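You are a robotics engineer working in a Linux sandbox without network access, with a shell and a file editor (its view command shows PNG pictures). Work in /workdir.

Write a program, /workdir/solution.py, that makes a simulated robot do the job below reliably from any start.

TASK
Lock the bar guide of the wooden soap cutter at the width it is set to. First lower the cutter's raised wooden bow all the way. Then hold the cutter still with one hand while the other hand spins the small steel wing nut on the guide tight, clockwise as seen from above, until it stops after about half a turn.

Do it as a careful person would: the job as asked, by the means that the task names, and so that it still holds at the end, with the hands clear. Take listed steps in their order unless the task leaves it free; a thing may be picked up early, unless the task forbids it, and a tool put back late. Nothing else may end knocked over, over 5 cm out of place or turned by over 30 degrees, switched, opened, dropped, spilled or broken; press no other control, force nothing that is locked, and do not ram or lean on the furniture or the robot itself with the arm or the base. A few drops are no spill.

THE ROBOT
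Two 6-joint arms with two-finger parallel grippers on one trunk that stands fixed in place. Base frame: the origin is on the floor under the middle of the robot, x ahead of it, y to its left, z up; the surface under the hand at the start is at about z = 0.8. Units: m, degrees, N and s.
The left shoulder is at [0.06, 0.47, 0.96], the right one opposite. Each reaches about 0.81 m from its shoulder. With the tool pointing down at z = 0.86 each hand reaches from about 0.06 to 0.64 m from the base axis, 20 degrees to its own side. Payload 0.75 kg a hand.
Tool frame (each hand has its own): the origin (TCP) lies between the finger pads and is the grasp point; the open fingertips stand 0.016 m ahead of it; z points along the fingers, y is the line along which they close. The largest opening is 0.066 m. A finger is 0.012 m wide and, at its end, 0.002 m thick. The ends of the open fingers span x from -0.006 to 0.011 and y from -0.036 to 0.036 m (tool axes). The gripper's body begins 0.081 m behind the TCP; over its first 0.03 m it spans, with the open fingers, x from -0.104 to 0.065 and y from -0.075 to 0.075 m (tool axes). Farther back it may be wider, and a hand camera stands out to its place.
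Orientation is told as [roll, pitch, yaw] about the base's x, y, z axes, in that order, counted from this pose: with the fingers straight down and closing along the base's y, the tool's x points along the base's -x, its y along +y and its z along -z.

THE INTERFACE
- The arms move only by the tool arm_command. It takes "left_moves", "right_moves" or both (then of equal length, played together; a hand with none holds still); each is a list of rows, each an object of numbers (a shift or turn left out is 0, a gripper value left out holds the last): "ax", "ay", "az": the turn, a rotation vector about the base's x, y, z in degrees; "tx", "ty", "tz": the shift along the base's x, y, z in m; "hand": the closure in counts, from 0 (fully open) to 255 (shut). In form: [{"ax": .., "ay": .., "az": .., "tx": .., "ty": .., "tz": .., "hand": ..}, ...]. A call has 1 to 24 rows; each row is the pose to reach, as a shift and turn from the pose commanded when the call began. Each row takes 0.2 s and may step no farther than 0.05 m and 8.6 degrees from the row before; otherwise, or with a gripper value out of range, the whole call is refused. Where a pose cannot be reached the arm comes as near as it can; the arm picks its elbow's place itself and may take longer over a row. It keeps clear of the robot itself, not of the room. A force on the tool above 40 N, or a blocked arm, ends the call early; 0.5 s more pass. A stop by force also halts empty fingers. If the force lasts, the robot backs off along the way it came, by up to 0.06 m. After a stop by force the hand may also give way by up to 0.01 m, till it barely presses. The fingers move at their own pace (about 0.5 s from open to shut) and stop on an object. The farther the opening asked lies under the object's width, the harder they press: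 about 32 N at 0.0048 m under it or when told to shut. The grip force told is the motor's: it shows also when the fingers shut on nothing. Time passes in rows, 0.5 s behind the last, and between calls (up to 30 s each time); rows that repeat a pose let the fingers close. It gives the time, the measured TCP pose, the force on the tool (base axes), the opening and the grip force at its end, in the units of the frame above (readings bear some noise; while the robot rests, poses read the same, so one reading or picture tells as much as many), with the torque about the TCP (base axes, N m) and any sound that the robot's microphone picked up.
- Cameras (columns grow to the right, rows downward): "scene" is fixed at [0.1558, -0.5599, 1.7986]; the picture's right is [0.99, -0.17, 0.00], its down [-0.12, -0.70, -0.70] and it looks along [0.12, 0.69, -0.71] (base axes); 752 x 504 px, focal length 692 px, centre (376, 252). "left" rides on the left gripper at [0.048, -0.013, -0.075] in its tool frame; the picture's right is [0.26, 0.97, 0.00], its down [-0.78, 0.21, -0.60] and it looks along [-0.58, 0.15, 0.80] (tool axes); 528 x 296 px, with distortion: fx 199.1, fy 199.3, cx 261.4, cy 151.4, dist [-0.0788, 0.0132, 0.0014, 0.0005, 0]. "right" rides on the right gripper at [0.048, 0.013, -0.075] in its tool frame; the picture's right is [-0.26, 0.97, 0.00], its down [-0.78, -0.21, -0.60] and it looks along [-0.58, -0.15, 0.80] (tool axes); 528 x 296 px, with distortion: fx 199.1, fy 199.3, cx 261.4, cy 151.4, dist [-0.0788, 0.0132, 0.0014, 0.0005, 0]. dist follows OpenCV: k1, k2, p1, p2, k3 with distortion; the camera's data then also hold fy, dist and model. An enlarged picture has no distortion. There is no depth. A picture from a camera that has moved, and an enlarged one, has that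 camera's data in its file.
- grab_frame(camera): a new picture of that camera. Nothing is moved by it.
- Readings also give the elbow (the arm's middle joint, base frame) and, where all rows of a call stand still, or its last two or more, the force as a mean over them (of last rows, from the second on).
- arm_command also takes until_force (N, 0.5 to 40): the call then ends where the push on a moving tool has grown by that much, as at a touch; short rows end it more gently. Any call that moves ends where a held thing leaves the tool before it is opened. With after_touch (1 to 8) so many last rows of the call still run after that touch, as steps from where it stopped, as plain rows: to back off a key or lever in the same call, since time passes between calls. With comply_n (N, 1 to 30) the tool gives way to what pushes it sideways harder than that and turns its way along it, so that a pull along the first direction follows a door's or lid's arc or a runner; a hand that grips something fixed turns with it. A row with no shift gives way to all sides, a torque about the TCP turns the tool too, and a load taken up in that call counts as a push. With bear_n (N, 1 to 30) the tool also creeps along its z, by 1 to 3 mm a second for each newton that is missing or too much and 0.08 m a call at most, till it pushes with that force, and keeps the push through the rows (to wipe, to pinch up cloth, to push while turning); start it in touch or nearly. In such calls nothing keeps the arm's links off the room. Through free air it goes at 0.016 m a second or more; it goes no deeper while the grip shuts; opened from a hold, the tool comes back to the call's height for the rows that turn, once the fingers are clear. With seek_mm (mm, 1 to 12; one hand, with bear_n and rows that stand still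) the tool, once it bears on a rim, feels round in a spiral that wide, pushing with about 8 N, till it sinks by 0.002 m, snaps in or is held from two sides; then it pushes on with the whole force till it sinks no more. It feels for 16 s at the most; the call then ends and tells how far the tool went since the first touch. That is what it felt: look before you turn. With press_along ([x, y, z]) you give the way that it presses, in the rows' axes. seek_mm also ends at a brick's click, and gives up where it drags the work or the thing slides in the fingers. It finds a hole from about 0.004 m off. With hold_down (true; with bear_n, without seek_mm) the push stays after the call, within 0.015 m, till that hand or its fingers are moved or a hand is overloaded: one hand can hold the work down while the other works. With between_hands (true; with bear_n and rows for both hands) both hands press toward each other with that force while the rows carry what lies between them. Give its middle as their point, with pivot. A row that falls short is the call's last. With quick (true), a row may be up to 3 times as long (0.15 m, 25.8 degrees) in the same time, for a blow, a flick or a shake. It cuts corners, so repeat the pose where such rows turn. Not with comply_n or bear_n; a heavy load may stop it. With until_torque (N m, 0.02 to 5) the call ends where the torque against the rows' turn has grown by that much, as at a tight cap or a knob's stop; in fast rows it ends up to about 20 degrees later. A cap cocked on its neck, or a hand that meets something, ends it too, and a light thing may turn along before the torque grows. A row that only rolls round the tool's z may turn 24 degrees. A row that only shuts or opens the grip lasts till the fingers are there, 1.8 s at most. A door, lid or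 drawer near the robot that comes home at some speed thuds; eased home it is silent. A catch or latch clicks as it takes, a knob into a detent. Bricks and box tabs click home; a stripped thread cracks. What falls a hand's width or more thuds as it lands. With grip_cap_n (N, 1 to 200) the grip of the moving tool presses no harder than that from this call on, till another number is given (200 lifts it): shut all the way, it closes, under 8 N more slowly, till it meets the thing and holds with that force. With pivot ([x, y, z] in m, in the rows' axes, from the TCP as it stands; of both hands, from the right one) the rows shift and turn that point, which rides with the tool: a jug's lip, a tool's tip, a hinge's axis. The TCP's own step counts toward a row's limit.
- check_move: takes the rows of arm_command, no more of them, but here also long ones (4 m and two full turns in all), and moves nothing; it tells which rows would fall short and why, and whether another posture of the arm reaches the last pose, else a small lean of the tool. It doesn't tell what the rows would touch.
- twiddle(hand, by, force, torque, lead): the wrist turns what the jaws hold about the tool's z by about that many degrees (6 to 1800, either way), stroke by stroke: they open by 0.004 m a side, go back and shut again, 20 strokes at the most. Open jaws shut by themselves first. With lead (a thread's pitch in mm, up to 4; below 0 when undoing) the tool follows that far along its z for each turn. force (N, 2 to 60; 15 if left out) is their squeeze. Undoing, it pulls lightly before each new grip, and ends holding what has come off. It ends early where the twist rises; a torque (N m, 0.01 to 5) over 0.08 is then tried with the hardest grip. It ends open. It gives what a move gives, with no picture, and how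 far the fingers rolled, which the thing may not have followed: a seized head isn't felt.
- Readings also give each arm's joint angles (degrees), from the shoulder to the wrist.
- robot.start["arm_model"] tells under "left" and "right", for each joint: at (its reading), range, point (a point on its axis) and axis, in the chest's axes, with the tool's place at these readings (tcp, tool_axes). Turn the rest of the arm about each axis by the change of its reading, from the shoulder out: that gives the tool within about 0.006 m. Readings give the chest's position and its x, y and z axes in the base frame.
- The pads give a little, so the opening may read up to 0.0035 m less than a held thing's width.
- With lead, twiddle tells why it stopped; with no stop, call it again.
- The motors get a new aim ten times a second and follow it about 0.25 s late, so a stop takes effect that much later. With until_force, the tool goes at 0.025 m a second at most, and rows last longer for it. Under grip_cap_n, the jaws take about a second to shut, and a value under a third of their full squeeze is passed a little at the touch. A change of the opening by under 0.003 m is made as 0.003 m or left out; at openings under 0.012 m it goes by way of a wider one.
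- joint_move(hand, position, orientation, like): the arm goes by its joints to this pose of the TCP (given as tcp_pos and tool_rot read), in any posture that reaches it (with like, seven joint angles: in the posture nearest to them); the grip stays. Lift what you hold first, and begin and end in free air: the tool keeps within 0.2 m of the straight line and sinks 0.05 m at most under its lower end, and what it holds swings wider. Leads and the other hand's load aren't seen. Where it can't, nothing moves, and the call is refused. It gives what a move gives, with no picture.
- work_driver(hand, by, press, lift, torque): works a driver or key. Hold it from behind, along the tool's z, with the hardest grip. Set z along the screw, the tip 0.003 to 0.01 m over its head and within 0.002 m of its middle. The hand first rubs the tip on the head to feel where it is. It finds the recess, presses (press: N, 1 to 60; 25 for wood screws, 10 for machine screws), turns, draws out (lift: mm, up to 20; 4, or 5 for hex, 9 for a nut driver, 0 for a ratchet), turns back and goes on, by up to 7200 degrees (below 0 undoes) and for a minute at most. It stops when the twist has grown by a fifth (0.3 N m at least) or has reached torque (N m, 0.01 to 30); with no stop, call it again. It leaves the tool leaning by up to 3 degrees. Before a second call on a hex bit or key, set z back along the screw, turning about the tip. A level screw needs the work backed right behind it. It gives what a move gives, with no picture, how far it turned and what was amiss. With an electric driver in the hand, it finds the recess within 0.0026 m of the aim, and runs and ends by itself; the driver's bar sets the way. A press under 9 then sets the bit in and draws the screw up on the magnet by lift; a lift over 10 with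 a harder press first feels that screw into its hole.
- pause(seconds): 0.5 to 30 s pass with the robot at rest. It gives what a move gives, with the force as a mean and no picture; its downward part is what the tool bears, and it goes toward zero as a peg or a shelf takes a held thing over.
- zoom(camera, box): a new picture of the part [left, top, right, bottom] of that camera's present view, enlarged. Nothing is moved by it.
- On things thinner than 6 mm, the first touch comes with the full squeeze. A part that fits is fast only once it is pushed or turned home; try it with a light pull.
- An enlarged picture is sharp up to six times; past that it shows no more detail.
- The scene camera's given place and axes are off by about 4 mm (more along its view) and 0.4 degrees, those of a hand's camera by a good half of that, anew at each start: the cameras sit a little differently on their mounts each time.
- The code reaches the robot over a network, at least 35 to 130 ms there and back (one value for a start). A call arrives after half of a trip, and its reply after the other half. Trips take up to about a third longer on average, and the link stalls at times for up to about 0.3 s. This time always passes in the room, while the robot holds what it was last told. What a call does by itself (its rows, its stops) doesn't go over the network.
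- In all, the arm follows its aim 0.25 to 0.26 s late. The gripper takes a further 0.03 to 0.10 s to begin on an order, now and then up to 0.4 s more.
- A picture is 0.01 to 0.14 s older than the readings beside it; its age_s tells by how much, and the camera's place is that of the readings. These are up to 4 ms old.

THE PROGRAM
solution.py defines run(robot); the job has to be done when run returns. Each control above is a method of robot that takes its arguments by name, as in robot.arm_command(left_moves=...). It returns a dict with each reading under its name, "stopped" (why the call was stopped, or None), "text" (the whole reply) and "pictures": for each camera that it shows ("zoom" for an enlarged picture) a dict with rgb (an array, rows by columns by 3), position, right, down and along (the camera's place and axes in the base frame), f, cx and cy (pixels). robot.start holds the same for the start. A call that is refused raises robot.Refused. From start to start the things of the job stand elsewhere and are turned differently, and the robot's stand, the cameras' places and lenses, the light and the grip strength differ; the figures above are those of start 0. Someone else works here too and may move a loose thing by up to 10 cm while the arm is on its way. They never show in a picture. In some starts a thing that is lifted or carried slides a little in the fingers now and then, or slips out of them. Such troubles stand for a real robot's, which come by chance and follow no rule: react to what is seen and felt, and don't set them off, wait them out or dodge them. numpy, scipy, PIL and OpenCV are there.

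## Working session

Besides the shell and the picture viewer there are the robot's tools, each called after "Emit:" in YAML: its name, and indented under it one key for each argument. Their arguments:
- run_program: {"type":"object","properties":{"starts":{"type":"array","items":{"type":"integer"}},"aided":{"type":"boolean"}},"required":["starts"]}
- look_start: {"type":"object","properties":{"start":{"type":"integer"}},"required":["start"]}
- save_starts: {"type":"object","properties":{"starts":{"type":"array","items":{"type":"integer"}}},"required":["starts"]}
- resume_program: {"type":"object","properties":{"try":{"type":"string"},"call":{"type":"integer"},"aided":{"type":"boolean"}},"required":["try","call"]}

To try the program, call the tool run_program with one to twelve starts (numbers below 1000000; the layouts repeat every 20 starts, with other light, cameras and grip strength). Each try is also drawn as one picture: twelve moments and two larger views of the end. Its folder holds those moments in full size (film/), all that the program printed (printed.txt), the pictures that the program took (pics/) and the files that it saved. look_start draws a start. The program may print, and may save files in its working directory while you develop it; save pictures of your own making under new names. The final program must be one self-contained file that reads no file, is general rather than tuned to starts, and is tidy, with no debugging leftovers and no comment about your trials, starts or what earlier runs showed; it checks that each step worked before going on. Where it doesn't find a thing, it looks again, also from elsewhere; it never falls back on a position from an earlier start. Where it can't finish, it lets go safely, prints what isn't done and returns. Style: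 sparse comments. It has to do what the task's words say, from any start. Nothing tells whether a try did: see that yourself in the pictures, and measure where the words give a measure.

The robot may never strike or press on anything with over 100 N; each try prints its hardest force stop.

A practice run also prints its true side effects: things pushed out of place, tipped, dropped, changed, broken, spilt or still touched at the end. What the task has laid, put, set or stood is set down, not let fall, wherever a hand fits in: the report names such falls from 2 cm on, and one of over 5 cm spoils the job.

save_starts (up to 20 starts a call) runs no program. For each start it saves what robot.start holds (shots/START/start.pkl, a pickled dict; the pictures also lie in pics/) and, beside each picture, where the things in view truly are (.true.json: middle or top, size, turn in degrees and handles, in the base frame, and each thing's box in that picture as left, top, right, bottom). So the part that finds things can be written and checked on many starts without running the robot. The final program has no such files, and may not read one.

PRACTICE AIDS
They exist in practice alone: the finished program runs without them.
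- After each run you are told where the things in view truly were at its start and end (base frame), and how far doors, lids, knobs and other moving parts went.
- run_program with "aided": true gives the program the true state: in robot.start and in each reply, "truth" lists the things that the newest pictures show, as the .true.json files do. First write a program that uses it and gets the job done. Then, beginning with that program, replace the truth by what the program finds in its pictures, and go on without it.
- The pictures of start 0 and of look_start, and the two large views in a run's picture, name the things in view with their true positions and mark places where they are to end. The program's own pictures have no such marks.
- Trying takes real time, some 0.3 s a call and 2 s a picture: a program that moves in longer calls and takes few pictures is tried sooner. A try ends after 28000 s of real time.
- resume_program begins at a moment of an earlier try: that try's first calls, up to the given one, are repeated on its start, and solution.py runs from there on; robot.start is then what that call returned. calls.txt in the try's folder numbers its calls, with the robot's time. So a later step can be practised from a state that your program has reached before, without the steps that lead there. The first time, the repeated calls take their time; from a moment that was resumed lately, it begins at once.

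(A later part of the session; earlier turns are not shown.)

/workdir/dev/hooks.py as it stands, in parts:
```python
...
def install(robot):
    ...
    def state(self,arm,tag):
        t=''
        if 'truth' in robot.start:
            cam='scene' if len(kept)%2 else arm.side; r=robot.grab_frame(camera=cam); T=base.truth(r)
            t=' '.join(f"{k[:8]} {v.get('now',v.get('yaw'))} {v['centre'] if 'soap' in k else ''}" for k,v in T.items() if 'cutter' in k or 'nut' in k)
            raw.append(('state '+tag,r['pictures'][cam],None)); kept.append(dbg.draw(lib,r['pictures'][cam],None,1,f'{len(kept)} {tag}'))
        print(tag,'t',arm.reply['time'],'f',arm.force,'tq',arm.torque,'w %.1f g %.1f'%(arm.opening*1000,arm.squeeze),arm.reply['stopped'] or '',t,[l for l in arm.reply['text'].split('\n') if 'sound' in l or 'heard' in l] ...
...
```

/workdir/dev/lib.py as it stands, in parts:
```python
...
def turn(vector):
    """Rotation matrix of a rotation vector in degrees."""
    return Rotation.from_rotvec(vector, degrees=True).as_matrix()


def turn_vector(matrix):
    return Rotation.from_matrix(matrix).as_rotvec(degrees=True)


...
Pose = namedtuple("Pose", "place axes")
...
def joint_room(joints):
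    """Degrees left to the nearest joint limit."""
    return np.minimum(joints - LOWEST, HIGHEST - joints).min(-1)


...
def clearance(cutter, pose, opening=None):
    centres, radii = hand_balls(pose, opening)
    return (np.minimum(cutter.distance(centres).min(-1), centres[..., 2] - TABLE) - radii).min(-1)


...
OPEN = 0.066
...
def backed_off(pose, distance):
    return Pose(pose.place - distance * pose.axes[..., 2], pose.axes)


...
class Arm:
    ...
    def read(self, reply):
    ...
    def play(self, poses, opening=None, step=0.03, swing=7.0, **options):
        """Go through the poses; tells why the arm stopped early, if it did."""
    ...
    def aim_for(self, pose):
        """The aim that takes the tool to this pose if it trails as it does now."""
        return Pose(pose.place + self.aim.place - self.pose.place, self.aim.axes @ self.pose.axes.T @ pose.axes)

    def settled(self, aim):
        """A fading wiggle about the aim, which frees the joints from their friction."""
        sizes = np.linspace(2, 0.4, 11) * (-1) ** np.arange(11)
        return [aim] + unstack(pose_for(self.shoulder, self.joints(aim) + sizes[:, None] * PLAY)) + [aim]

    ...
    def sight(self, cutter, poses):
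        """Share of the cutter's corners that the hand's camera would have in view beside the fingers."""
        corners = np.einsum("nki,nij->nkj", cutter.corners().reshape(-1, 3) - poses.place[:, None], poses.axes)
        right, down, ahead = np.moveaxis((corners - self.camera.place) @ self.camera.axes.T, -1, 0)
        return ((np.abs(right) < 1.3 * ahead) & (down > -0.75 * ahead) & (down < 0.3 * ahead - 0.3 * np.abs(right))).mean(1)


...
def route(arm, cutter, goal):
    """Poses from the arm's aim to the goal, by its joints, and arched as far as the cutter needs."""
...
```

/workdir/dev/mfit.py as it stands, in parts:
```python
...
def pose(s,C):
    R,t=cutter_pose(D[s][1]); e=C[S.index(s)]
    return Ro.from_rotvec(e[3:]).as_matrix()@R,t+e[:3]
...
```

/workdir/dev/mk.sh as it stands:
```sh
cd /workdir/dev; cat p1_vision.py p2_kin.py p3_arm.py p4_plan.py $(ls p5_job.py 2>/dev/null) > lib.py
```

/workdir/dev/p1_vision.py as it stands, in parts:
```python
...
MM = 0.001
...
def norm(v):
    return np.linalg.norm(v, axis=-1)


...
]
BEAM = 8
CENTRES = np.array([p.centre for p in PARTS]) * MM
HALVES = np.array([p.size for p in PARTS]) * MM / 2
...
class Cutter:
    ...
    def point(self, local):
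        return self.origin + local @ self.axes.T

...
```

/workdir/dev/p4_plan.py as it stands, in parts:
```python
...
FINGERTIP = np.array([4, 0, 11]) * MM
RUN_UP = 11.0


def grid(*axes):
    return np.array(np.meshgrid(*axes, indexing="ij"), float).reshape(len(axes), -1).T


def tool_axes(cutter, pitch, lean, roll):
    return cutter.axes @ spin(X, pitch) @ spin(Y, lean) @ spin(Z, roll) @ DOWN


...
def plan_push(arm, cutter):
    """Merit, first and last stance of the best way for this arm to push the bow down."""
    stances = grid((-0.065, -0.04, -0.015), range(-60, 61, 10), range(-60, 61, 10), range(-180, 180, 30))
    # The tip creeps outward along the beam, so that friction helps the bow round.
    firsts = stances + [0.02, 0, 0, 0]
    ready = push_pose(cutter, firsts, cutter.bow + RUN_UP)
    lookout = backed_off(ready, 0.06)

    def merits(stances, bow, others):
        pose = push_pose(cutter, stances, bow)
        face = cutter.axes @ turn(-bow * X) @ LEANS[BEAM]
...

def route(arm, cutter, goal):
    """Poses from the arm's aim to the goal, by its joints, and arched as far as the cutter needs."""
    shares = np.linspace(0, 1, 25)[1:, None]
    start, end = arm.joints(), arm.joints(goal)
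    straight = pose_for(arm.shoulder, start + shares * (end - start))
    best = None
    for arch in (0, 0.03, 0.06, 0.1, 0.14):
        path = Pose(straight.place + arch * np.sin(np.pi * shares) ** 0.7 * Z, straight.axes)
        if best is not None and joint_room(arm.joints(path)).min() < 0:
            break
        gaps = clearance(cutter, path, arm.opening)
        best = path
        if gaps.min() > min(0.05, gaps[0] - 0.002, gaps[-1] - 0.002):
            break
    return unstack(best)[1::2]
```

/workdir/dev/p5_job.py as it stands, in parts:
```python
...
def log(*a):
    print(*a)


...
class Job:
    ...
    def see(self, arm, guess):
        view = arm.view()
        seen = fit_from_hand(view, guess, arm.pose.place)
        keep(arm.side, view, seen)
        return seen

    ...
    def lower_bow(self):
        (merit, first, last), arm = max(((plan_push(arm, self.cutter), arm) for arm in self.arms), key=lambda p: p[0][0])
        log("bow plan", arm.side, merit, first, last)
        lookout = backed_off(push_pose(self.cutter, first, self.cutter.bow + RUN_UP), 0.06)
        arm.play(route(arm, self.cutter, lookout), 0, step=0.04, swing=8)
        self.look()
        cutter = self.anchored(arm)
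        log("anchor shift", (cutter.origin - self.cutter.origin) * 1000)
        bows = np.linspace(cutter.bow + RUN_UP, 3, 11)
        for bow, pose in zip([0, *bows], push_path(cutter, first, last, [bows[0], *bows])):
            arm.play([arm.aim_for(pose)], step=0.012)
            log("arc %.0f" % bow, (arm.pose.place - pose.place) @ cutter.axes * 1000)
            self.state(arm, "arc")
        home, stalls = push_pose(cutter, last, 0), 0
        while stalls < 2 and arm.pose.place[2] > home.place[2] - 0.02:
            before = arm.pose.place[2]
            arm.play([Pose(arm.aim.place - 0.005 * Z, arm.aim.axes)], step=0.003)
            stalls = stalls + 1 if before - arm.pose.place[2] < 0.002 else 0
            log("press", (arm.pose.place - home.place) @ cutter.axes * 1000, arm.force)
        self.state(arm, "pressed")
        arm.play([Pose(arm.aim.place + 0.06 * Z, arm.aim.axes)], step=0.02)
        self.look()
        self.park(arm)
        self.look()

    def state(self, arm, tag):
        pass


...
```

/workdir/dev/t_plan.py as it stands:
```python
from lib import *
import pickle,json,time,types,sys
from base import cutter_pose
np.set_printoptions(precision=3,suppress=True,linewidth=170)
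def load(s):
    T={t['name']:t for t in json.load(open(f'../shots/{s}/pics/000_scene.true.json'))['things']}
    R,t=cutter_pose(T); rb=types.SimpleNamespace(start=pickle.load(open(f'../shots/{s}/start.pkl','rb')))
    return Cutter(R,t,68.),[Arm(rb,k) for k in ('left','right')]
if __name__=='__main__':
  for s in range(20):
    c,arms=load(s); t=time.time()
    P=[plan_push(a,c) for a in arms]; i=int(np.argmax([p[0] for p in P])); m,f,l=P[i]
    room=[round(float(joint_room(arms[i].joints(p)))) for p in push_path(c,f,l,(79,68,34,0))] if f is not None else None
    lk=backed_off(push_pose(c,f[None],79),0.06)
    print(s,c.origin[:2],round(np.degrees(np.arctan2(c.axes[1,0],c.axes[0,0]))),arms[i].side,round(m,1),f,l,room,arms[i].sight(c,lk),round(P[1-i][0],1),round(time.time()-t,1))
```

Emit:
run_program:
  starts: [0,9,4]
  aided: true

```text
start 0: the program ran to its end; ended at 45 s after 44 calls; force stops 0; side effects: none; picture: runs/009_start0/film.png
truly, at the start (base frame, m): cutter bow middle [0.49, 0.148, 0.948], turned to 68.0 degrees (shut 0.0, open 68.0); wooden soap cutter middle [0.357, 0.218, 0.858], turned -89.0 degrees; wing nut middle [0.369, 0.06, 0.854], turned to 180.0 degrees (shut 0.0, open 360.0); silicone loaf mould middle [0.598, -0.513, 0.835], turned -89.0 degrees; steel measuring tablespoon middle [0.592, 0.589, 0.804], turned -82.0 degrees
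truly, at the end (base frame, m): cutter bow middle [0.363, 0.146, 0.919], turned to -0.0 degrees (shut 0.0, open 68.0); wooden soap cutter middle [0.357, 0.218, 0.858], turned -89.0 degrees; wing nut middle [0.369, 0.06, 0.854], turned to 180.0 degrees (shut 0.0, open 360.0)
truly, parts that move: cutter bow turns from 0 (shut) to 68 (open) degrees: 68 at the start, -0 to 68 on the way, -0 at the end; wing nut turns from 0 (shut) to 360 (open) degrees: 180 at the start, 180 to 180 on the way, 180 at the end; mixing disc turns from 0 (shut) to 360 (open) degrees: 0 at the start, 0 to 0 on the way, 0 at the end
arc t 14.9 f [-7.6  3.6  1.5] tq [ 0.09  0.24 -0.29] w 0.0 g 22.5  cutter b 68.0  wooden s -89.0 [0.357, 0.218, 0.858] wing nut 180.0  
arc 79 [ 1.55  2.67 -1.84]
arc t 15.9 f [10.8 -2.3  4.2] tq [ 0.17  0.2  -0.26] w 0.0 g 22.6  cutter b 68.0  wooden s -89.0 [0.357, 0.218, 0.858] wing nut 180.0  
arc 72 [  0.99   3.19 -15.77]
arc t 17.3 f [25.4 -7.5  0.5] tq [ 0.    0.31 -0.24] w 0.0 g 22.2  cutter b 68.0  wooden s -89.0 [0.357, 0.218, 0.858] wing nut 180.0  
arc 64 [-0.1  -0.17  1.91]
arc t 18.9 f [22.1 -6.9  3.3] tq [ 0.16  0.26 -0.31] w 0.0 g 21.9  cutter b 65.2  wooden s -89.0 [0.357, 0.218, 0.858] wing nut 180.0  
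arc 56 [-0.11  1.55  2.47]
arc t 20.3 f [21.2 -6.5  2.1] tq [-0.08  0.25 -0.26] w 0.0 g 22.2  cutter b 59.3  wooden s -89.0 [0.357, 0.218, 0.858] wing nut 180.0  
arc 49 [-0.4  -0.68  3.05]
arc t 21.8 f [20.  -6.6  2.6] tq [-0.04  0.22 -0.28] w 0.0 g 22.1  cutter b 51.1  wooden s -89.0 [0.357, 0.218, 0.858] wing nut 180.0  
arc 41 [-0.03  0.69  2.61]
arc t 23.2 f [17.8 -6.9  4.3] tq [ 0.    0.28 -0.25] w 0.0 g 23.0  cutter b 43.5  wooden s -89.0 [0.357, 0.218, 0.858] wing nut 180.0  
arc 34 [ 1.29 -1.27  1.23]
arc t 24.6 f [16.8 -6.4  3.9] tq [ 0.02  0.29 -0.24] w 0.0 g 22.4  cutter b 34.5  wooden s -89.0 [0.357, 0.218, 0.858] wing nut 180.0  
arc 26 [-1.43 -0.79  0.22]
arc t 26.0 f [15.7 -7.   2.2] tq [ 0.05  0.3  -0.28] w 0.0 g 22.6  cutter b 26.4  wooden s -89.0 [0.357, 0.218, 0.858] wing nut 180.0  
arc 18 [ 1.37 -0.04  1.39]
arc t 27.4 f [14.7 -7.   2.9] tq [ 0.01  0.32 -0.25] w 0.0 g 22.6  cutter b 19.1  wooden s -89.0 [0.357, 0.218, 0.858] wing nut 180.0  
arc 11 [ 1.05 -2.9   1.87]
arc t 28.8 f [14.8 -7.6  1.2] tq [ 0.04  0.3  -0.24] w 0.0 g 22.6  cutter b 11.5  wooden s -89.0 [0.357, 0.218, 0.858] wing nut 180.0  
arc 3 [-0.73  0.43  1.13]
arc t 30.2 f [13.5 -9.   3. ] tq [ 0.13  0.26 -0.27] w 0.0 g 21.7  cutter b 3.1  wooden s -89.0 [0.357, 0.218, 0.858] wing nut 180.0  
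press [-0.55  6.37  6.77] [ 9.6 -7.   3.3]
press [-1.07  5.56  4.07] [ 7.4 -6.4  4.4]
press [-0.96  5.84  2.57] [ 4.3 -3.4  6.2]
press [-0.76  5.73  0.37] [ 2.  -0.7  7.8]
press [-0.15  6.02  0.37] [ 2.7 -0.1 12.8]
press [ 0.56  6.5  -0.03] [ 5.2  0.2 18.5]
pressed t 36.8 f [ 5.2  0.2 18.5] tq [ 0.06  0.37 -0.4 ] w 0.0 g 22.5  cutter b -0.0  wooden s -89.0 [0.357, 0.218, 0.858] wing nut 180.0  
  [16] scene o [371.63  61.38 803.03] rot [  0.32  -0.49 -89.11] bow 0.3 s 0.82 n 298
  [17] scene o [371.08  60.   804.95] rot [  0.33  -0.52 -89.12] bow 0.3 s 0.82 n 330

start 9: the program ran to its end; ended at 45 s after 40 calls; force stops 0; side effects: none; picture: runs/009_start9/film.png
truly, at the start (base frame, m): cutter bow middle [0.27, 0.0, 0.948], turned to 68.0 degrees (shut 0.0, open 68.0); wooden soap cutter middle [0.395, -0.082, 0.858], turned 86.0 degrees; wing nut middle [0.399, 0.077, 0.854], turned to 180.0 degrees (shut 0.0, open 360.0)
truly, at the end (base frame, m): cutter bow middle [0.396, -0.009, 0.919], turned to 0.1 degrees (shut 0.0, open 68.0); wooden soap cutter middle [0.396, -0.082, 0.858], turned 86.0 degrees; wing nut middle [0.399, 0.077, 0.854], turned to 180.0 degrees (shut 0.0, open 360.0)
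truly, parts that move: cutter bow turns from 0 (shut) to 68 (open) degrees: 68 at the start, 0.1 to 68 on the way, 0.1 at the end; wing nut turns from 0 (shut) to 360 (open) degrees: 180 at the start, 180 to 180 on the way, 180 at the end
86.22] bow 67.8 s 0.94 n 395
  [2] right o [395.79  70.76 794.23] rot [ 2.21  1.04 84.03] bow 68.9 s 0.76 n 152
anchor shift [-5.73  1.88 -3.44]
arc 0 [ 0.3   4.04 -0.38]
arc t 18.0 f [0.6 2.9 6.8] tq [-0.25  0.15 -0.12] w 0.0 g 19.9  cutter b 68.0  wooden s 86.0 [0.395, -0.082, 0.858] wing nut 180.0  
arc 79 [-1.43  0.03 -3.41]
arc t 19.2 f [-2.6 -8.6 -0.2] tq [ 0.23 -0.11  0.08] w 0.0 g 20.2  cutter b 68.0  wooden s 86.0 [0.395, -0.082, 0.858] wing nut 180.0  
arc 71 [-0.61  1.98 -2.46]
arc t 20.7 f [ -6.4 -15.   -4. ] tq [ 0.25 -0.15  0.11] w 0.0 g 20.6  cutter b 67.7  wooden s 86.0 [0.395, -0.082, 0.858] wing nut 180.0  
arc 64 [1.27 1.25 1.43]
arc t 22.1 f [ -8.3 -15.1  -5.3] tq [ 0.29 -0.15  0.05] w 0.0 g 20.2  cutter b 60.8  wooden s 86.0 [0.396, -0.082, 0.858] wing nut 180.0  
arc 56 [ 0.1  -0.02 -0.75]
arc t 23.7 f [ -9.1 -14.   -5.1] tq [ 0.27 -0.11  0.02] w 0.0 g 19.9  cutter b 52.3  wooden s 86.0 [0.396, -0.082, 0.858] wing nut 180.0  
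arc 48 [-0.7  -1.22 -1.47]
arc t 25.2 f [-10.  -14.8  -4.7] tq [ 0.22 -0.23  0.04] w 0.0 g 20.5  cutter b 44.3  wooden s 86.0 [0.396, -0.082, 0.858] wing nut 180.0  
arc 41 [ 0.2  -0.37 -0.22]
arc t 26.6 f [-10.3 -16.1  -6.4] tq [ 0.19 -0.22 -0.01] w 0.0 g 20.3  cutter b 37.9  wooden s 86.0 [0.396, -0.082, 0.858] wing nut 180.0  
arc 33 [ 0.18 -0.75  0.31]
arc t 28.1 f [-12.1 -15.8  -5.5] tq [ 0.21 -0.25  0.01] w 0.0 g 21.0  cutter b 30.9  wooden s 86.0 [0.396, -0.082, 0.858] wing nut 180.0  
arc 26 [-0.6   1.04 -0.5 ]
arc t 29.5 f [-12.7 -14.3  -4.3] tq [-0.19  0.02  0.01] w 0.0 g 20.5  cutter b 23.8  wooden s 86.0 [0.396, -0.082, 0.858] wing nut 180.0  
arc 18 [-0.18 -1.2  -0.27]
arc t 31.0 f [-13.2 -14.8  -4.7] tq [-0.14  0.02  0.  ] w 0.0 g 20.4  cutter b 16.6  wooden s 86.0 [0.396, -0.082, 0.858] wing nut 180.0  
arc 11 [0.86 1.02 0.56]
arc t 32.4 f [-13.7 -15.6  -3.8] tq [ 0.03 -0.05  0.03] w 0.0 g 20.2  cutter b 9.9  wooden s 86.0 [0.396, -0.082, 0.858] wing nut 180.0  
arc 3 [-0.72  0.1  -1.13]
arc t 33.9 f [-16.2 -15.2  -3.3] tq [-0.05  0.   -0.01] w 0.0 g 20.4  cutter b 1.5  wooden s 86.0 [0.396, -0.082, 0.858] wing nut 180.0  
press [-0.1   5.21  4.97] [-6.6 -6.4  2.9]
press [1.41 3.72 3.17] [3.3 3.6 6.8]
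pressed t 36.2 f [3.3 3.6 6.8] tq [-0.31  0.2   0.  ] w 0.0 g 20.1  cutter b 0.6  wooden s 86.0 [0.396, -0.082, 0.858] wing nut 180.0  
  [16] scene o [407.92  70.77 803.41] rot [-0.43 -0.08 86.29] bow 0.4 s 0.92 n 365
  [17] scene o [408.26  71.01 803.92] rot [-0.45 -0.09 86.29] bow 0.3 s 0.91 n 373

start 4: the program ran to its end; ended at 57 s after 50 calls; force stops 0; side effects: none; picture: runs/009_start4/film.png
truly, at the start (base frame, m): cutter bow middle [0.582, -0.031, 0.948], turned to 68.0 degrees (shut 0.0, open 68.0); wooden soap cutter middle [0.454, 0.048, 0.858], turned -93.0 degrees; wing nut middle [0.455, -0.111, 0.854], turned to 180.0 degrees (shut 0.0, open 360.0)
truly, at the end (base frame, m): cutter bow middle [0.456, -0.027, 0.919], turned to -0.0 degrees (shut 0.0, open 68.0); wooden soap cutter middle [0.454, 0.046, 0.858], turned -92.0 degrees; wing nut middle [0.458, -0.112, 0.854], turned to 180.0 degrees (shut 0.0, open 360.0)
truly, parts that move: cutter bow turns from 0 (shut) to 68 (open) degrees: 68 at the start, -0 to 68 on the way, -0 at the end; wing nut turns from 0 (shut) to 360 (open) degrees: 180 at the start, 180 to 180 on the way, 180 at the end
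] w 0.0 g 21.5  cutter b 68.0  wooden s -93.0 [0.454, 0.048, 0.858] 
arc 72 [  2.64   8.52 -21.62]
arc t 21.8 f [24.1  9.3 -1.5] tq [-0.04  0.24  0.41] w 0.0 g 21.2  cutter b 63.7  wooden s -93.0 [0.454, 0.048, 0.858] 
arc 64 [-5.22 -3.09  0.08]
arc t 23.5 f [19.9 10.4 -3. ] tq [0.03 0.22 0.41] w 0.0 g 21.1  cutter b 56.0  wooden s -92.0 [0.454, 0.048, 0.858] 
arc 56 [-1.37 -0.3   2.55]
arc t 24.6 f [18.7 10.4 -0.9] tq [-0.03  0.19  0.29] w 0.0 g 21.3  cutter b 52.4  wooden s -92.0 [0.454, 0.048, 0.858] wing nut 180.0  
arc 49 [0.54 1.01 1.7 ]
arc t 26.0 f [17.5 11.4  0. ] tq [-0.06  0.14  0.12] w 0.0 g 21.3  cutter b 46.8  wooden s -92.0 [0.454, 0.048, 0.858] wing nut 180.0  
arc 41 [ 0.06 -0.17  2.38]
arc t 27.4 f [16.4 12.4  0.4] tq [ 0.19 -0.25 -0.16] w 0.0 g 21.7  cutter b 41.0  wooden s -92.0 [0.454, 0.048, 0.858] wing nut 180.0  
arc 33 [-0.38 -1.25  1.6 ]
arc t 28.8 f [12.7 11.2 -0.1] tq [ 0.22 -0.13 -0.06] w 0.0 g 21.4  cutter b 35.1  wooden s -92.0 [0.454, 0.048, 0.858] wing nut 180.0  
arc 26 [ 0.82 -0.39  0.59]
arc t 30.1 f [11.5 10.7 -0.8] tq [ 0.28 -0.17  0.01] w 0.0 g 21.2  cutter b 29.4  wooden s -92.0 [0.454, 0.048, 0.858] wing nut 180.0  
arc 18 [-0.24  0.02  1.5 ]
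arc t 31.5 f [13.2 14.5  1.1] tq [ 0.31 -0.2   0.03] w 0.0 g 21.4  cutter b 23.4  wooden s -92.0 [0.454, 0.048, 0.858] wing nut 180.0  
arc 11 [ 0.07 -2.43  5.75]
arc t 32.9 f [ 8.5  9.6 -0.6] tq [ 0.28 -0.11  0.05] w 0.0 g 20.9  cutter b 18.2  wooden s -92.0 [0.454, 0.048, 0.858] wing nut 180.0  
arc 3 [ 2.52 -1.75 13.13]
arc t 34.3 f [-5.5 -8.8 -1.1] tq [ 0.35 -0.1   0.1 ] w 0.0 g 21.5  cutter b 12.9  wooden s -92.0 [0.454, 0.048, 0.858] wing nut 180.0  
press [ 1.53  5.17 18.99] [1.3 1.7 7.5]
press [ 0.65  3.9  14.61] [1.3 2.5 7. ]
press [ 0.29  2.36 10.62] [1.5 3.  8.8]
press [-0.42  1.91  7.03] [-0.3  3.3  8.1]
press [-1.02  1.26  2.34] [-1.4  3.7  8.4]
press [-1.78 -0.51 -2.95] [0.6 4.8 9.1]
press [-2.44  0.04 -6.25] [-1.8  4.5  9.2]
press [ -3.24  -0.72 -11.24] [-2.2  5.   9.8]
press [ -3.75  -1.47 -16.33] [-2.8  4.   9.5]
press [ -4.06  -1.7  -18.72] [-1.8  5.1 12.1]
press [ -5.13  -0.55 -19.52] [ 0.7  8.7 15.9]
press [ -5.75  -0.19 -20.12] [-0.2  8.4 17.8]
pressed t 46.7 f [-0.2  8.4 17.8] tq [-0.29  0.18 -0.07] w 0.0 g 21.6  cutter b -0.0  wooden s -92.0 [0.454, 0.048, 0.858] wing nut 180.0  
  [16] scene o [ 455.6  -114.14  796.01] rot [ -0.4   -0.45 -91.71] bow 0.1 s 0.74 n 345
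  [17] scene o [ 455.58 -114.37  796.41] rot [ -0.41  -0.46 -91.74] bow 0.1 s 0.73 n 367
```

```bash
cd /workdir; head -12 runs/009_start4/printed.txt; head -7 runs/009_start0/printed.txt
```

```text
  [0] scene o [ 453.51 -112.89  795.95] rot [ -0.23  -0.56 -92.84] bow 68.2 s 0.77 n 402
bow plan right 34.537419238833046 [-0.04 50.   60.   60.  ] [-0.07 20.   20.   60.  ]
  [1] scene o [ 453.77 -112.96  796.  ] rot [ -0.15  -0.61 -92.81] bow 68.2 s 0.73 n 330
  [2] right o [ 458.39 -106.08  810.32] rot [  1.12  -0.61 -92.33] bow 71.6 s 0.68 n 73
anchor shift [ 1.7   5.48 16.62]
arc 0 [ 0.54  0.56 -1.85]
arc t 19.4 f [-18.9 -12.1  -0.5] tq [0.05 0.14 0.33] w 0.0 g 21.8  cutter b 68.0  wooden s -93.0 [0.454, 0.048, 0.858] 
arc 79 [-0.74  0.51  0.36]
arc t 20.4 f [-14.8  -9.6   1.9] tq [-0.13  0.09  0.24] w 0.0 g 21.5  cutter b 68.0  wooden s -93.0 [0.454, 0.048, 0.858] 
arc 72 [  2.64   8.52 -21.62]
arc t 21.8 f [24.1  9.3 -1.5] tq [-0.04  0.24  0.41] w 0.0 g 21.2  cutter b 63.7  wooden s -93.0 [0.454, 0.048, 0.858] 
arc 64 [-5.22 -3.09  0.08]
  [0] scene o [372.21  62.02 801.86] rot [  0.41  -0.31 -89.  ] bow 68.3 s 0.93 n 400
bow plan left 56.47925801771718 [ -0.04   0.   -50.   150.  ] [ -0.07   0.   -40.   150.  ]
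  [1] scene o [372.19  62.15 801.7 ] rot [  0.37  -0.27 -89.02] bow 68.3 s 0.95 n 407
  [2] left o [377.71  55.8  810.36] rot [ -0.37  -1.69 -88.28] bow 67.5 s 0.71 n 204
anchor shift [2.   1.09 6.61]
arc 0 [0.56 3.6  0.85]
arc t 14.9 f [-7.6  3.6  1.5] tq [ 0.09  0.24 -0.29] w 0.0 g 22.5  cutter b 68.0  wooden s -89.0 [0.357, 0.218, 0.858] wing nut 180.0  
```

View /workdir/runs/009_start4/fits.png

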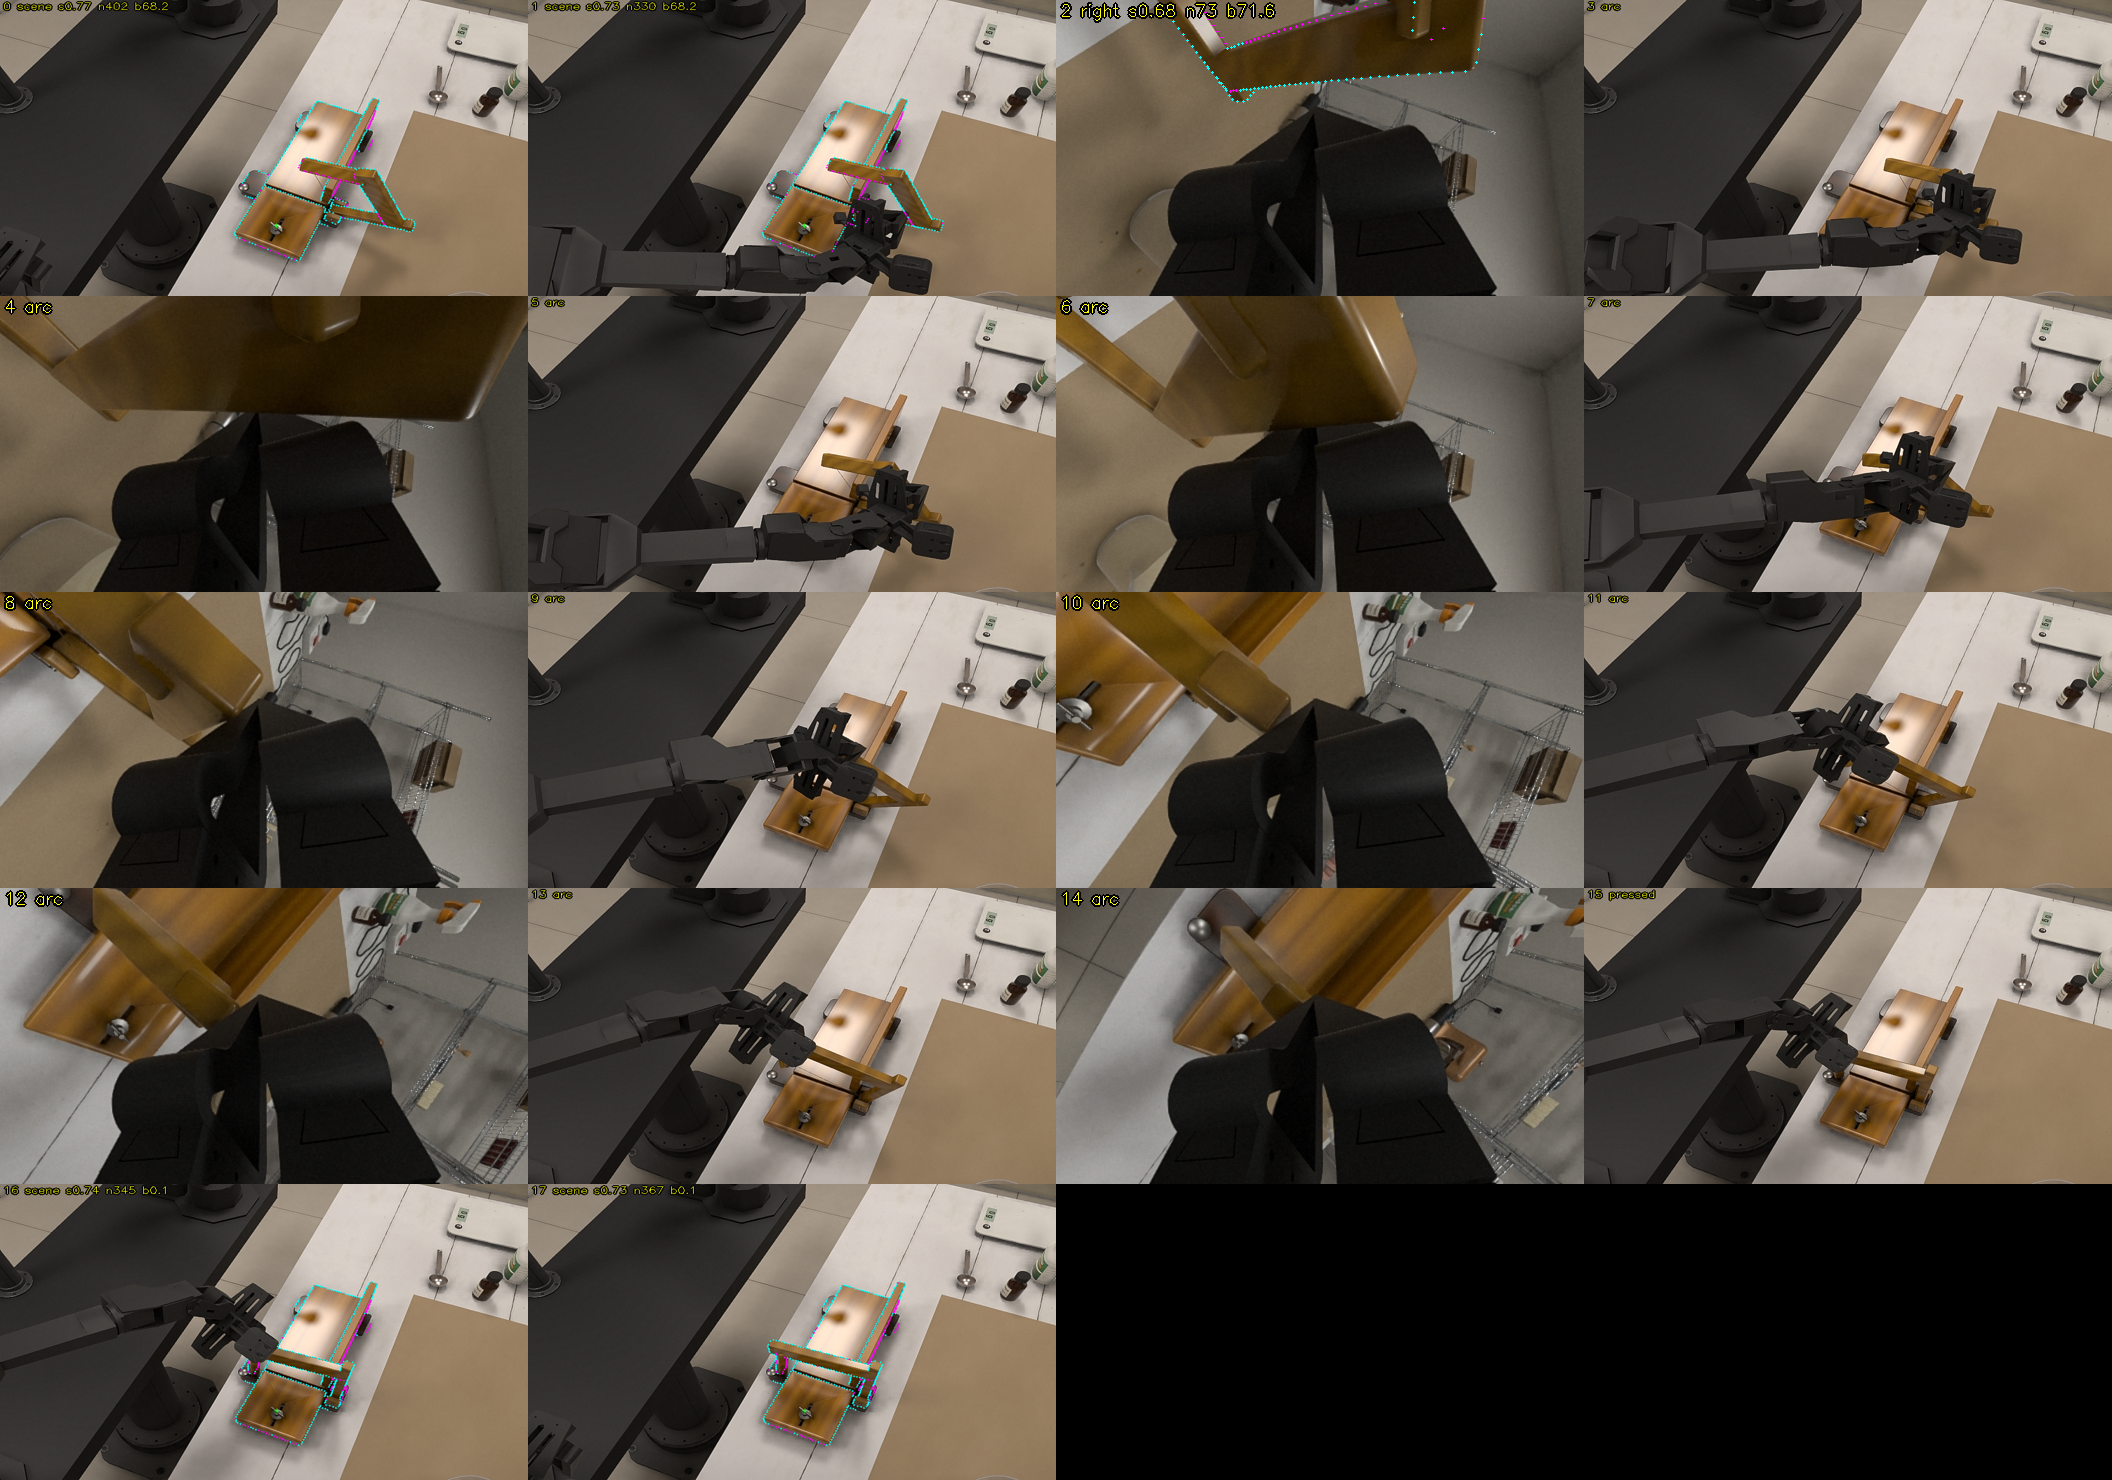

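```bash
cd /workdir/dev; python - <<'E'
s=open('p4_plan.py').read()
s=s.replace("grid((-0.065, -0.04, -0.015)","grid((-0.055, -0.035, -0.015)")
a=s.index('def route')
new='''def fence_pose(cutter, stance):
    """The tool astride the fence. A stance: place along the fence, pitch, lean, roll."""
    along, *angles = np.moveaxis(stance, -1, 0)
    place = np.multiply.outer(along, X) + CENTRES[FENCE] + (HALVES[FENCE, 2] - 0.012) * Z
    return Pose(cutter.point(place), tool_axes(cutter, *angles))


def plan_hold(arm, cutter):
    stances = grid((-0.095, -0.075, -0.055), (-10, -5, 0, 5, 10), range(-55, 11, 5), (0, 180))
    poses = fence_pose(cutter, stances)
    room = np.minimum(joint_room(arm.joints(poses)), joint_room(arm.joints(backed_off(poses, 0.07))))
    merit = (np.minimum(room, 22) - 0.8 * np.abs(stances[:, 1]) - 0.1 * np.abs(stances[:, 2] + 10) - 40 * stances[:, 0]
             + 8 * np.minimum(arm.sight(cutter, backed_off(poses, 0.04)), 0.6))
    merit[(room < 0) | (clearance(cutter, poses) < 0.015)] = -np.inf
    return merit.max(), stances[merit.argmax()]


def nut_pose(cutter, pitch, lean, roll):
    """The tool over the nut, which lies on its roll axis; at a roll of the wings' angle the pads face them."""
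    axes = tool_axes(cutter, pitch, lean, roll)
    return Pose(cutter.point(NUT) - 0.0115 * axes[..., 2], axes)


def plan_nut(arm, cutter):
    """Merit, pitch and lean of the most upright stance in which the hand can roll freely over the nut."""
    stances = grid(range(-36, 37, 3), range(0, 43, 2))
    poses = nut_pose(cutter, stances[:, :1], stances[:, 1:], np.arange(0, 360, 20.0))
    joints = arm.joints(poses)[:, 0] * [1, 1, 1, 1, 1, 0]
    room = joint_room(joints)
    merit = np.minimum(room, 14) + 0.5 * np.minimum(room, 24) - 0.8 * norm(stances)
    merit[(room < 0) | (clearance(cutter, poses).min(1) < 0.012)] = -np.inf
    return merit.max(), stances[merit.argmax()]


'''
s=s[:a]+new+s[a:]
s=s.replace("RUN_UP = 11.0\n","NUT = np.array([0, 0, 60]) * MM\nRUN_UP = 11.0\n")
open('p4_plan.py','w').write(s)
s=open('p1_vision.py').read()
s=s.replace('BEAM = 8\n','FENCE, BEAM = 1, 8\n')
open('p1_vision.py','w').write(s)
E
sh mk.sh
cat > t_plan2.py <<'E'
from t_plan import *
for s in range(20):
    c,arms=load(s); c=replace(c,bow=0.); t=time.time()
    i=int(c.axes[1,0]<0); N,H=arms[i],arms[1-i]
    m,st=plan_nut(N,c); mh,sh=plan_hold(H,c)
    q=N.joints(nut_pose(c,*st,np.array([70.5,250.5])))
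    print(s,N.side,round(m,1),st,np.round(q[0]),np.round(q[1,5]),'| hold',round(mh,1),sh,np.round(H.joints(fence_pose(c,sh))),round(time.time()-t,1))
E
python t_plan2.py
```

```text
0 right 7.6 [12. 18.] [60. 54. 52. -1. 52. 77.] -103.0 | hold 30.2 [ -0.095   0.    -10.      0.   ] [ -9.  19. 100. -11.  59.  86.] 0.7
1 left 18.9 [-3.  8.] [-42.  52.  53.  -5.  67. 164.] -16.0 | hold 30.1 [ -0.095   0.    -15.      0.   ] [ 31.  20. 100.  15.  52. -63.] 0.4
2 left 12.3 [-9. 12.] [-39.  54.  51.  -5.  61. 164.] -16.0 | hold 30.1 [ -0.095   0.    -15.      0.   ] [ 26.  32.  83.  16.  60. -70.] 0.4
3 right 1.0 [15. 24.] [61. 57. 49. -1. 46. 78.] -102.0 | hold 30.2 [ -0.095   0.    -10.      0.   ] [ -4.  20.  99. -11.  61.  92.] 0.4
4 right 19.6 [0. 8.] [40. 48. 60.  6. 66. 60.] -120.0 | hold 29.6 [ -0.095   0.    -20.      0.   ] [-23.  46.  59. -20.  69.  77.] 0.4
5 right 19.6 [0. 8.] [52. 27. 96.  4. 50. 84.] -96.0 | hold 30.2 [ -0.095   0.    -10.      0.   ] [-35.  40.  68. -10.  69.  73.] 0.5
6 right -2.5 [15. 28.] [61. 58. 48.  0. 43. 79.] -101.0 | hold 30.2 [ -0.095   0.    -10.      0.   ] [ -1.  22.  96. -11.  62.  96.] 0.4
7 right 19.6 [0. 8.] [51. 51. 55.  6. 68. 65.] -115.0 | hold 30.2 [ -0.095   0.    -10.      0.   ] [-22.  23.  95. -11.  58.  69.] 0.4
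8 left 19.6 [0. 8.] [-46.  29.  92.  -7.  53. 160.] -20.0 | hold 30.1 [ -0.095   0.    -15.      0.   ] [ 51.  13. 109.  12.  46. -44.] 0.4
9 left 19.6 [0. 8.] [-47.  45.  65.  -7.  64. 159.] -21.0 | hold 30.1 [ -0.095   0.    -15.      0.   ] [ 35.  12. 111.  16.  49. -60.] 0.4
10 right 19.6 [0. 8.] [59. 40. 75.  3. 58. 91.] -89.0 | hold 30.2 [ -0.095   0.    -10.      0.   ] [-25.  31.  83. -11.  64.  84.] 0.4
11 left 19.6 [0. 8.] [-39.  37.  80.  -8.  59. 173.] -7.0 | hold 30.1 [ -0.095   0.    -15.      0.   ] [ 48.  20. 100.  11.  48. -41.] 0.3
12 right 17.4 [6. 8.] [54. 52. 53. -0. 65. 72.] -108.0 | hold 30.2 [ -0.095   0.    -10.      0.   ] [-18.  25.  91. -11.  60.  76.] 0.3
13 left 19.6 [0. 8.] [ -27.   22.  103.  -10.   53. -172.] 8.0 | hold 30.1 [ -0.095   0.    -15.      0.   ] [ 63.  33.  81.   5.  52. -20.] 0.3
14 right 13.3 [ 6. 12.] [60. 54. 50. -0. 62. 83.] -97.0 | hold 30.2 [ -0.095   0.    -10.      0.   ] [-12.  22.  97. -11.  61.  87.] 0.3
15 left 19.6 [0. 8.] [-52.  44.  68.  -4.  61. 137.] -43.0 | hold 30.1 [ -0.095   0.    -15.      0.   ] [ 24.  19. 101.  17.  58. -87.] 0.3
16 right 19.6 [0. 8.] [41. 32. 89.  8. 55. 53.] -127.0 | hold 30.2 [ -0.095   0.    -10.      0.   ] [-39.  34.  77.  -8.  62.  52.] 0.6
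17 left 19.6 [0. 8.] [-37.  39.  77.  -7.  60. 166.] -14.0 | hold 30.1 [ -0.095   0.    -15.      0.   ] [ 40.  26.  91.  14.  54. -56.] 0.4
18 right 19.6 [0. 8.] [56. 39. 76.  5. 58. 78.] -102.0 | hold 30.2 [ -0.095   0.    -10.      0.   ] [-27.  24.  94. -11.  59.  73.] 0.4
19 left 15.1 [-6. 10.] [-51.  54.  51.  -4.  64. 159.] -21.0 | hold 30.1 [ -0.095   0.    -15.      0.   ] [ 28.   5. 119.  16.  48. -64.] 0.4
```

```bash
cd /workdir/dev; python - <<'E'
s=open('p5_job.py').read()
s=s.replace('''            log("arc %.0f" % bow, (arm.pose.place - pose.place) @ cutter.axes * 1000)
            self.state(arm, "arc")
''','').replace('''            log("press", (arm.pose.place - home.place) @ cutter.axes * 1000, arm.force)
        self.state(arm, "pressed")
''','''        log("press", (arm.pose.place - home.place) @ cutter.axes * 1000, arm.force)
''')
a=s.index('    def state')
new='''    def reach(self, arm, goal_of, distances, tolerance):
        seen = self.cutter
        for distance in distances:
            seen = self.see(arm, seen)
            goal = backed_off(goal_of(seen), distance)
            error = goal.place - arm.pose.place
            log("reach", distance, error @ seen.axes * 1000, turn_vector(goal.axes @ arm.pose.axes.T) @ seen.axes, arm.force)
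            if norm(error) < tolerance and distance == 0:
                break
            arm.play(arm.settled(arm.aim_for(goal)), step=0.015)
        return seen

    def hold(self, arm):
        merit, stance = plan_hold(arm, self.cutter)
        log("hold plan", arm.side, merit, stance)
        arm.play(route(arm, self.cutter, backed_off(fence_pose(self.cutter, stance), 0.07)), OPEN, step=0.04, swing=8)
        self.reach(arm, lambda seen: fence_pose(seen, stance), (0.035, 0, 0, 0, 0), 0.002)
        self.state(arm, "at fence")
        arm.play([arm.aim] * 3, 0, grip_cap_n=20)
        self.state(arm, "holding")

    def tighten(self, arm):
        merit, stance = plan_nut(arm, self.cutter)
        roll = min((70.5, 250.5), key=lambda r: arm.joints(nut_pose(self.cutter, *stance, r))[5])
        log("nut plan", arm.side, merit, stance, roll)
        arm.play(route(arm, self.cutter, backed_off(nut_pose(self.cutter, *stance, roll), 0.06)), 0.024, step=0.04, swing=8)
        self.reach(arm, lambda seen: nut_pose(seen, *stance, roll), (0.025, 0, 0, 0, 0, 0), 0.0015)
        self.state(arm, "at nut")
        arm.play([arm.aim] * 3, 0, grip_cap_n=10)
        self.state(arm, "gripped")
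        start = arm.pose
        while arm.joints()[5] < 165 and not arm.reply["stopped"]:
            arm.play([Pose(arm.aim.place, arm.aim.axes @ turn(min(20, 172 - arm.joints()[5]) * Z))])
            self.state(arm, "roll %.0f %.1f %s" % (arm.joints()[5], arm.joints()[5] - arm.joints(arm.pose)[5], (arm.pose.place - start.place) * 1000))
        arm.play([arm.aim] * 2, 0.024, grip_cap_n=200)
        self.state(arm, "open")
        arm.play([backed_off(arm.aim, 0.04)])
        self.state(arm, "up")

'''
s=s[:a]+new+s[a:]
s+='''    holder, turner = job.arms if job.cutter.axes[1, 0] < 0 else job.arms[::-1]
    job.hold(holder)
    job.tighten(turner)
'''
open('p5_job.py','w').write(s)
s=open('hooks.py').read()
s=s.replace("cam='scene' if len(kept)%2 else arm.side;","cam=arm.side;")
open('hooks.py','w').write(s)
E
sh mk.sh
```

```text
(no output)
```

Emit:
run_program:
  starts: [7]
  aided: true

```text
start 7: the program ran to its end; ended at 107 s after 81 calls; force stops 0; side effects: soap cutter is still touched; picture: runs/010_start7/film.png
truly, at the start (base frame, m): cutter bow middle [0.502, 0.064, 0.948], turned to 68.0 degrees (shut 0.0, open 68.0); wooden soap cutter middle [0.366, 0.127, 0.858], turned -86.0 degrees; wing nut middle [0.386, -0.03, 0.854], turned to 180.0 degrees (shut 0.0, open 360.0)
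truly, at the end (base frame, m): cutter bow middle [0.37, 0.052, 0.919], turned to -0.0 degrees (shut 0.0, open 68.0); wooden soap cutter middle [0.361, 0.124, 0.858], turned -86.0 degrees; wing nut middle [0.38, -0.033, 0.854], turned to 0.0 degrees (shut 0.0, open 360.0); steel measuring tablespoon middle [0.593, 0.539, 0.804], turned -82.0 degrees; plastic funnel jug middle [0.741, -0.083, 0.86], turned 2.0 degrees; kraft paper sheet middle [0.786, 0.055, 0.8], its own corners [[0.561, 0.434, 0.8], [0.551, -0.316, 0.8], [1.011, -0.323, 0.8], [1.021, 0.427, 0.8]], 100% lying open
truly, parts that move: cutter bow turns from 0 (shut) to 68 (open) degrees: 68 at the start, -0 to 68 on the way, -0 at the end; wing nut turns from 0 (shut) to 360 (open) degrees: 180 at the start, -0 to 180 on the way, 0 at the end
0 [0.365, 0.128, 0.858] wing nut 168.9  
roll -76 0.3 [0.6 0.6 0.2] t 86.2 f [ -8.1 -11.3   0. ] tq [ 0.17 -0.02 -0.01] w 10.0 g 13.1  cutter b -0.0  wooden s -85.0 [0.365, 0.128, 0.858] wing nut 151.5  
roll -56 0.6 [0.9 0.9 0.4] t 87.5 f [-10.7 -12.7   0.5] tq [ 0.32 -0.14 -0.05] w 9.8 g 12.3  cutter b -0.0  wooden s -85.0 [0.365, 0.128, 0.858] wing nut 133.8  
roll -36 0.4 [1.5 1.  0.6] t 88.8 f [ 1.  -0.8  0.2] tq [-0.05  0.12  0.05] w 9.8 g 11.8  cutter b -0.0  wooden s -85.0 [0.365, 0.128, 0.858] wing nut 115.2  
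roll -16 0.7 [2.  0.9 0.6] t 90.1 f [4.9 4.4 1.5] tq [-0.35  0.07  0.14] w 9.8 g 12.8  cutter b -0.0  wooden s -85.0 [0.365, 0.128, 0.858] wing nut 104.3  
roll 4 0.5 [2.4 0.4 0.7] t 91.7 f [ 1.8 -1.1 -0.4] tq [-0.07 -0.19  0.08] w 10.1 g 13.1  cutter b -0.0  wooden s -85.0 [0.365, 0.128, 0.858] wing nut 84.0  
roll 24 0.6 [2.3 0.  0.7] t 93.0 f [ 0.2 -2.  -0.2] tq [-0.05 -0.17  0.09] w 10.2 g 13.9  cutter b -0.0  wooden s -85.0 [0.365, 0.127, 0.858] wing nut 63.8  
roll 44 0.5 [ 2.5 -0.3  0.6] t 94.3 f [-1.7 -5.5 -0.1] tq [ 0.09 -0.46  0.07] w 10.2 g 14.0  cutter b -0.0  wooden s -85.0 [0.365, 0.127, 0.858] wing nut 43.4  
roll 64 0.5 [ 2.5 -0.7  1. ] t 95.6 f [ -9.6 -12.9   0. ] tq [ 0.09 -0.42  0.05] w 10.2 g 13.4  cutter b -0.0  wooden s -85.0 [0.365, 0.128, 0.858] wing nut 23.0  
roll 84 0.2 [ 2.3 -0.8  1.4] t 97.0 f [-1.  -3.6  2.5] tq [ 0.24 -0.23 -0.02] w 10.0 g 13.4  cutter b -0.0  wooden s -85.0 [0.365, 0.128, 0.858] wing nut 2.4  
roll 104 2.3 [ 0.8 -0.9  1.6] t 98.8 f [2.8 0.9 3.7] tq [-0.34 -0.26  0.53] w 14.6 g 11.6  cutter b -0.0  wooden s -85.0 [0.365, 0.128, 0.858] wing nut -0.0  
roll 124 0.7 [-2.3  1.8  2.6] t 100.2 f [-5.2 -6.8  2.2] tq [-0.31  0.45  0.26] w 20.5 g 11.1  cutter b -0.0  wooden s -85.0 [0.365, 0.128, 0.858] wing nut -0.0  
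roll 144 0.4 [-3.3  5.9  3.4] t 102.2 f [-1.2  3.5 -1.9] tq [ 0.19 -0.28  0.14] w 19.9 g 7.7  cutter b -0.0  wooden s -85.0 [0.365, 0.128, 0.858] wing nut -0.0  
roll 164 0.0 [-0.8  5.8  4.3] t 104.3 f [-4.  -3.9 -0.4] tq [-0.07  0.09 -0.02] w 0.0 g 14.0 stopped in row 3 (right hand): the held thing left the tool; the commanded pose is now the measured one cutter b -0.0  wooden s -86.0 [0.362, 0.125, 0.858] wing nut 0.0  
open t 105.6 f [-3.7 -4.6 -1.2] tq [ 0.16 -0.04 -0.06] w 24.0 g 0.0  cutter b -0.0  wooden s -86.0 [0.362, 0.125, 0.858] wing nut 0.0  
up t 106.7 f [-3.  -3.1 -7.6] tq [ 0.3  -0.13 -0.02] w 24.0 g 0.1  cutter b -0.0  wooden s -86.0 [0.361, 0.124, 0.858] wing nut -0.0
```

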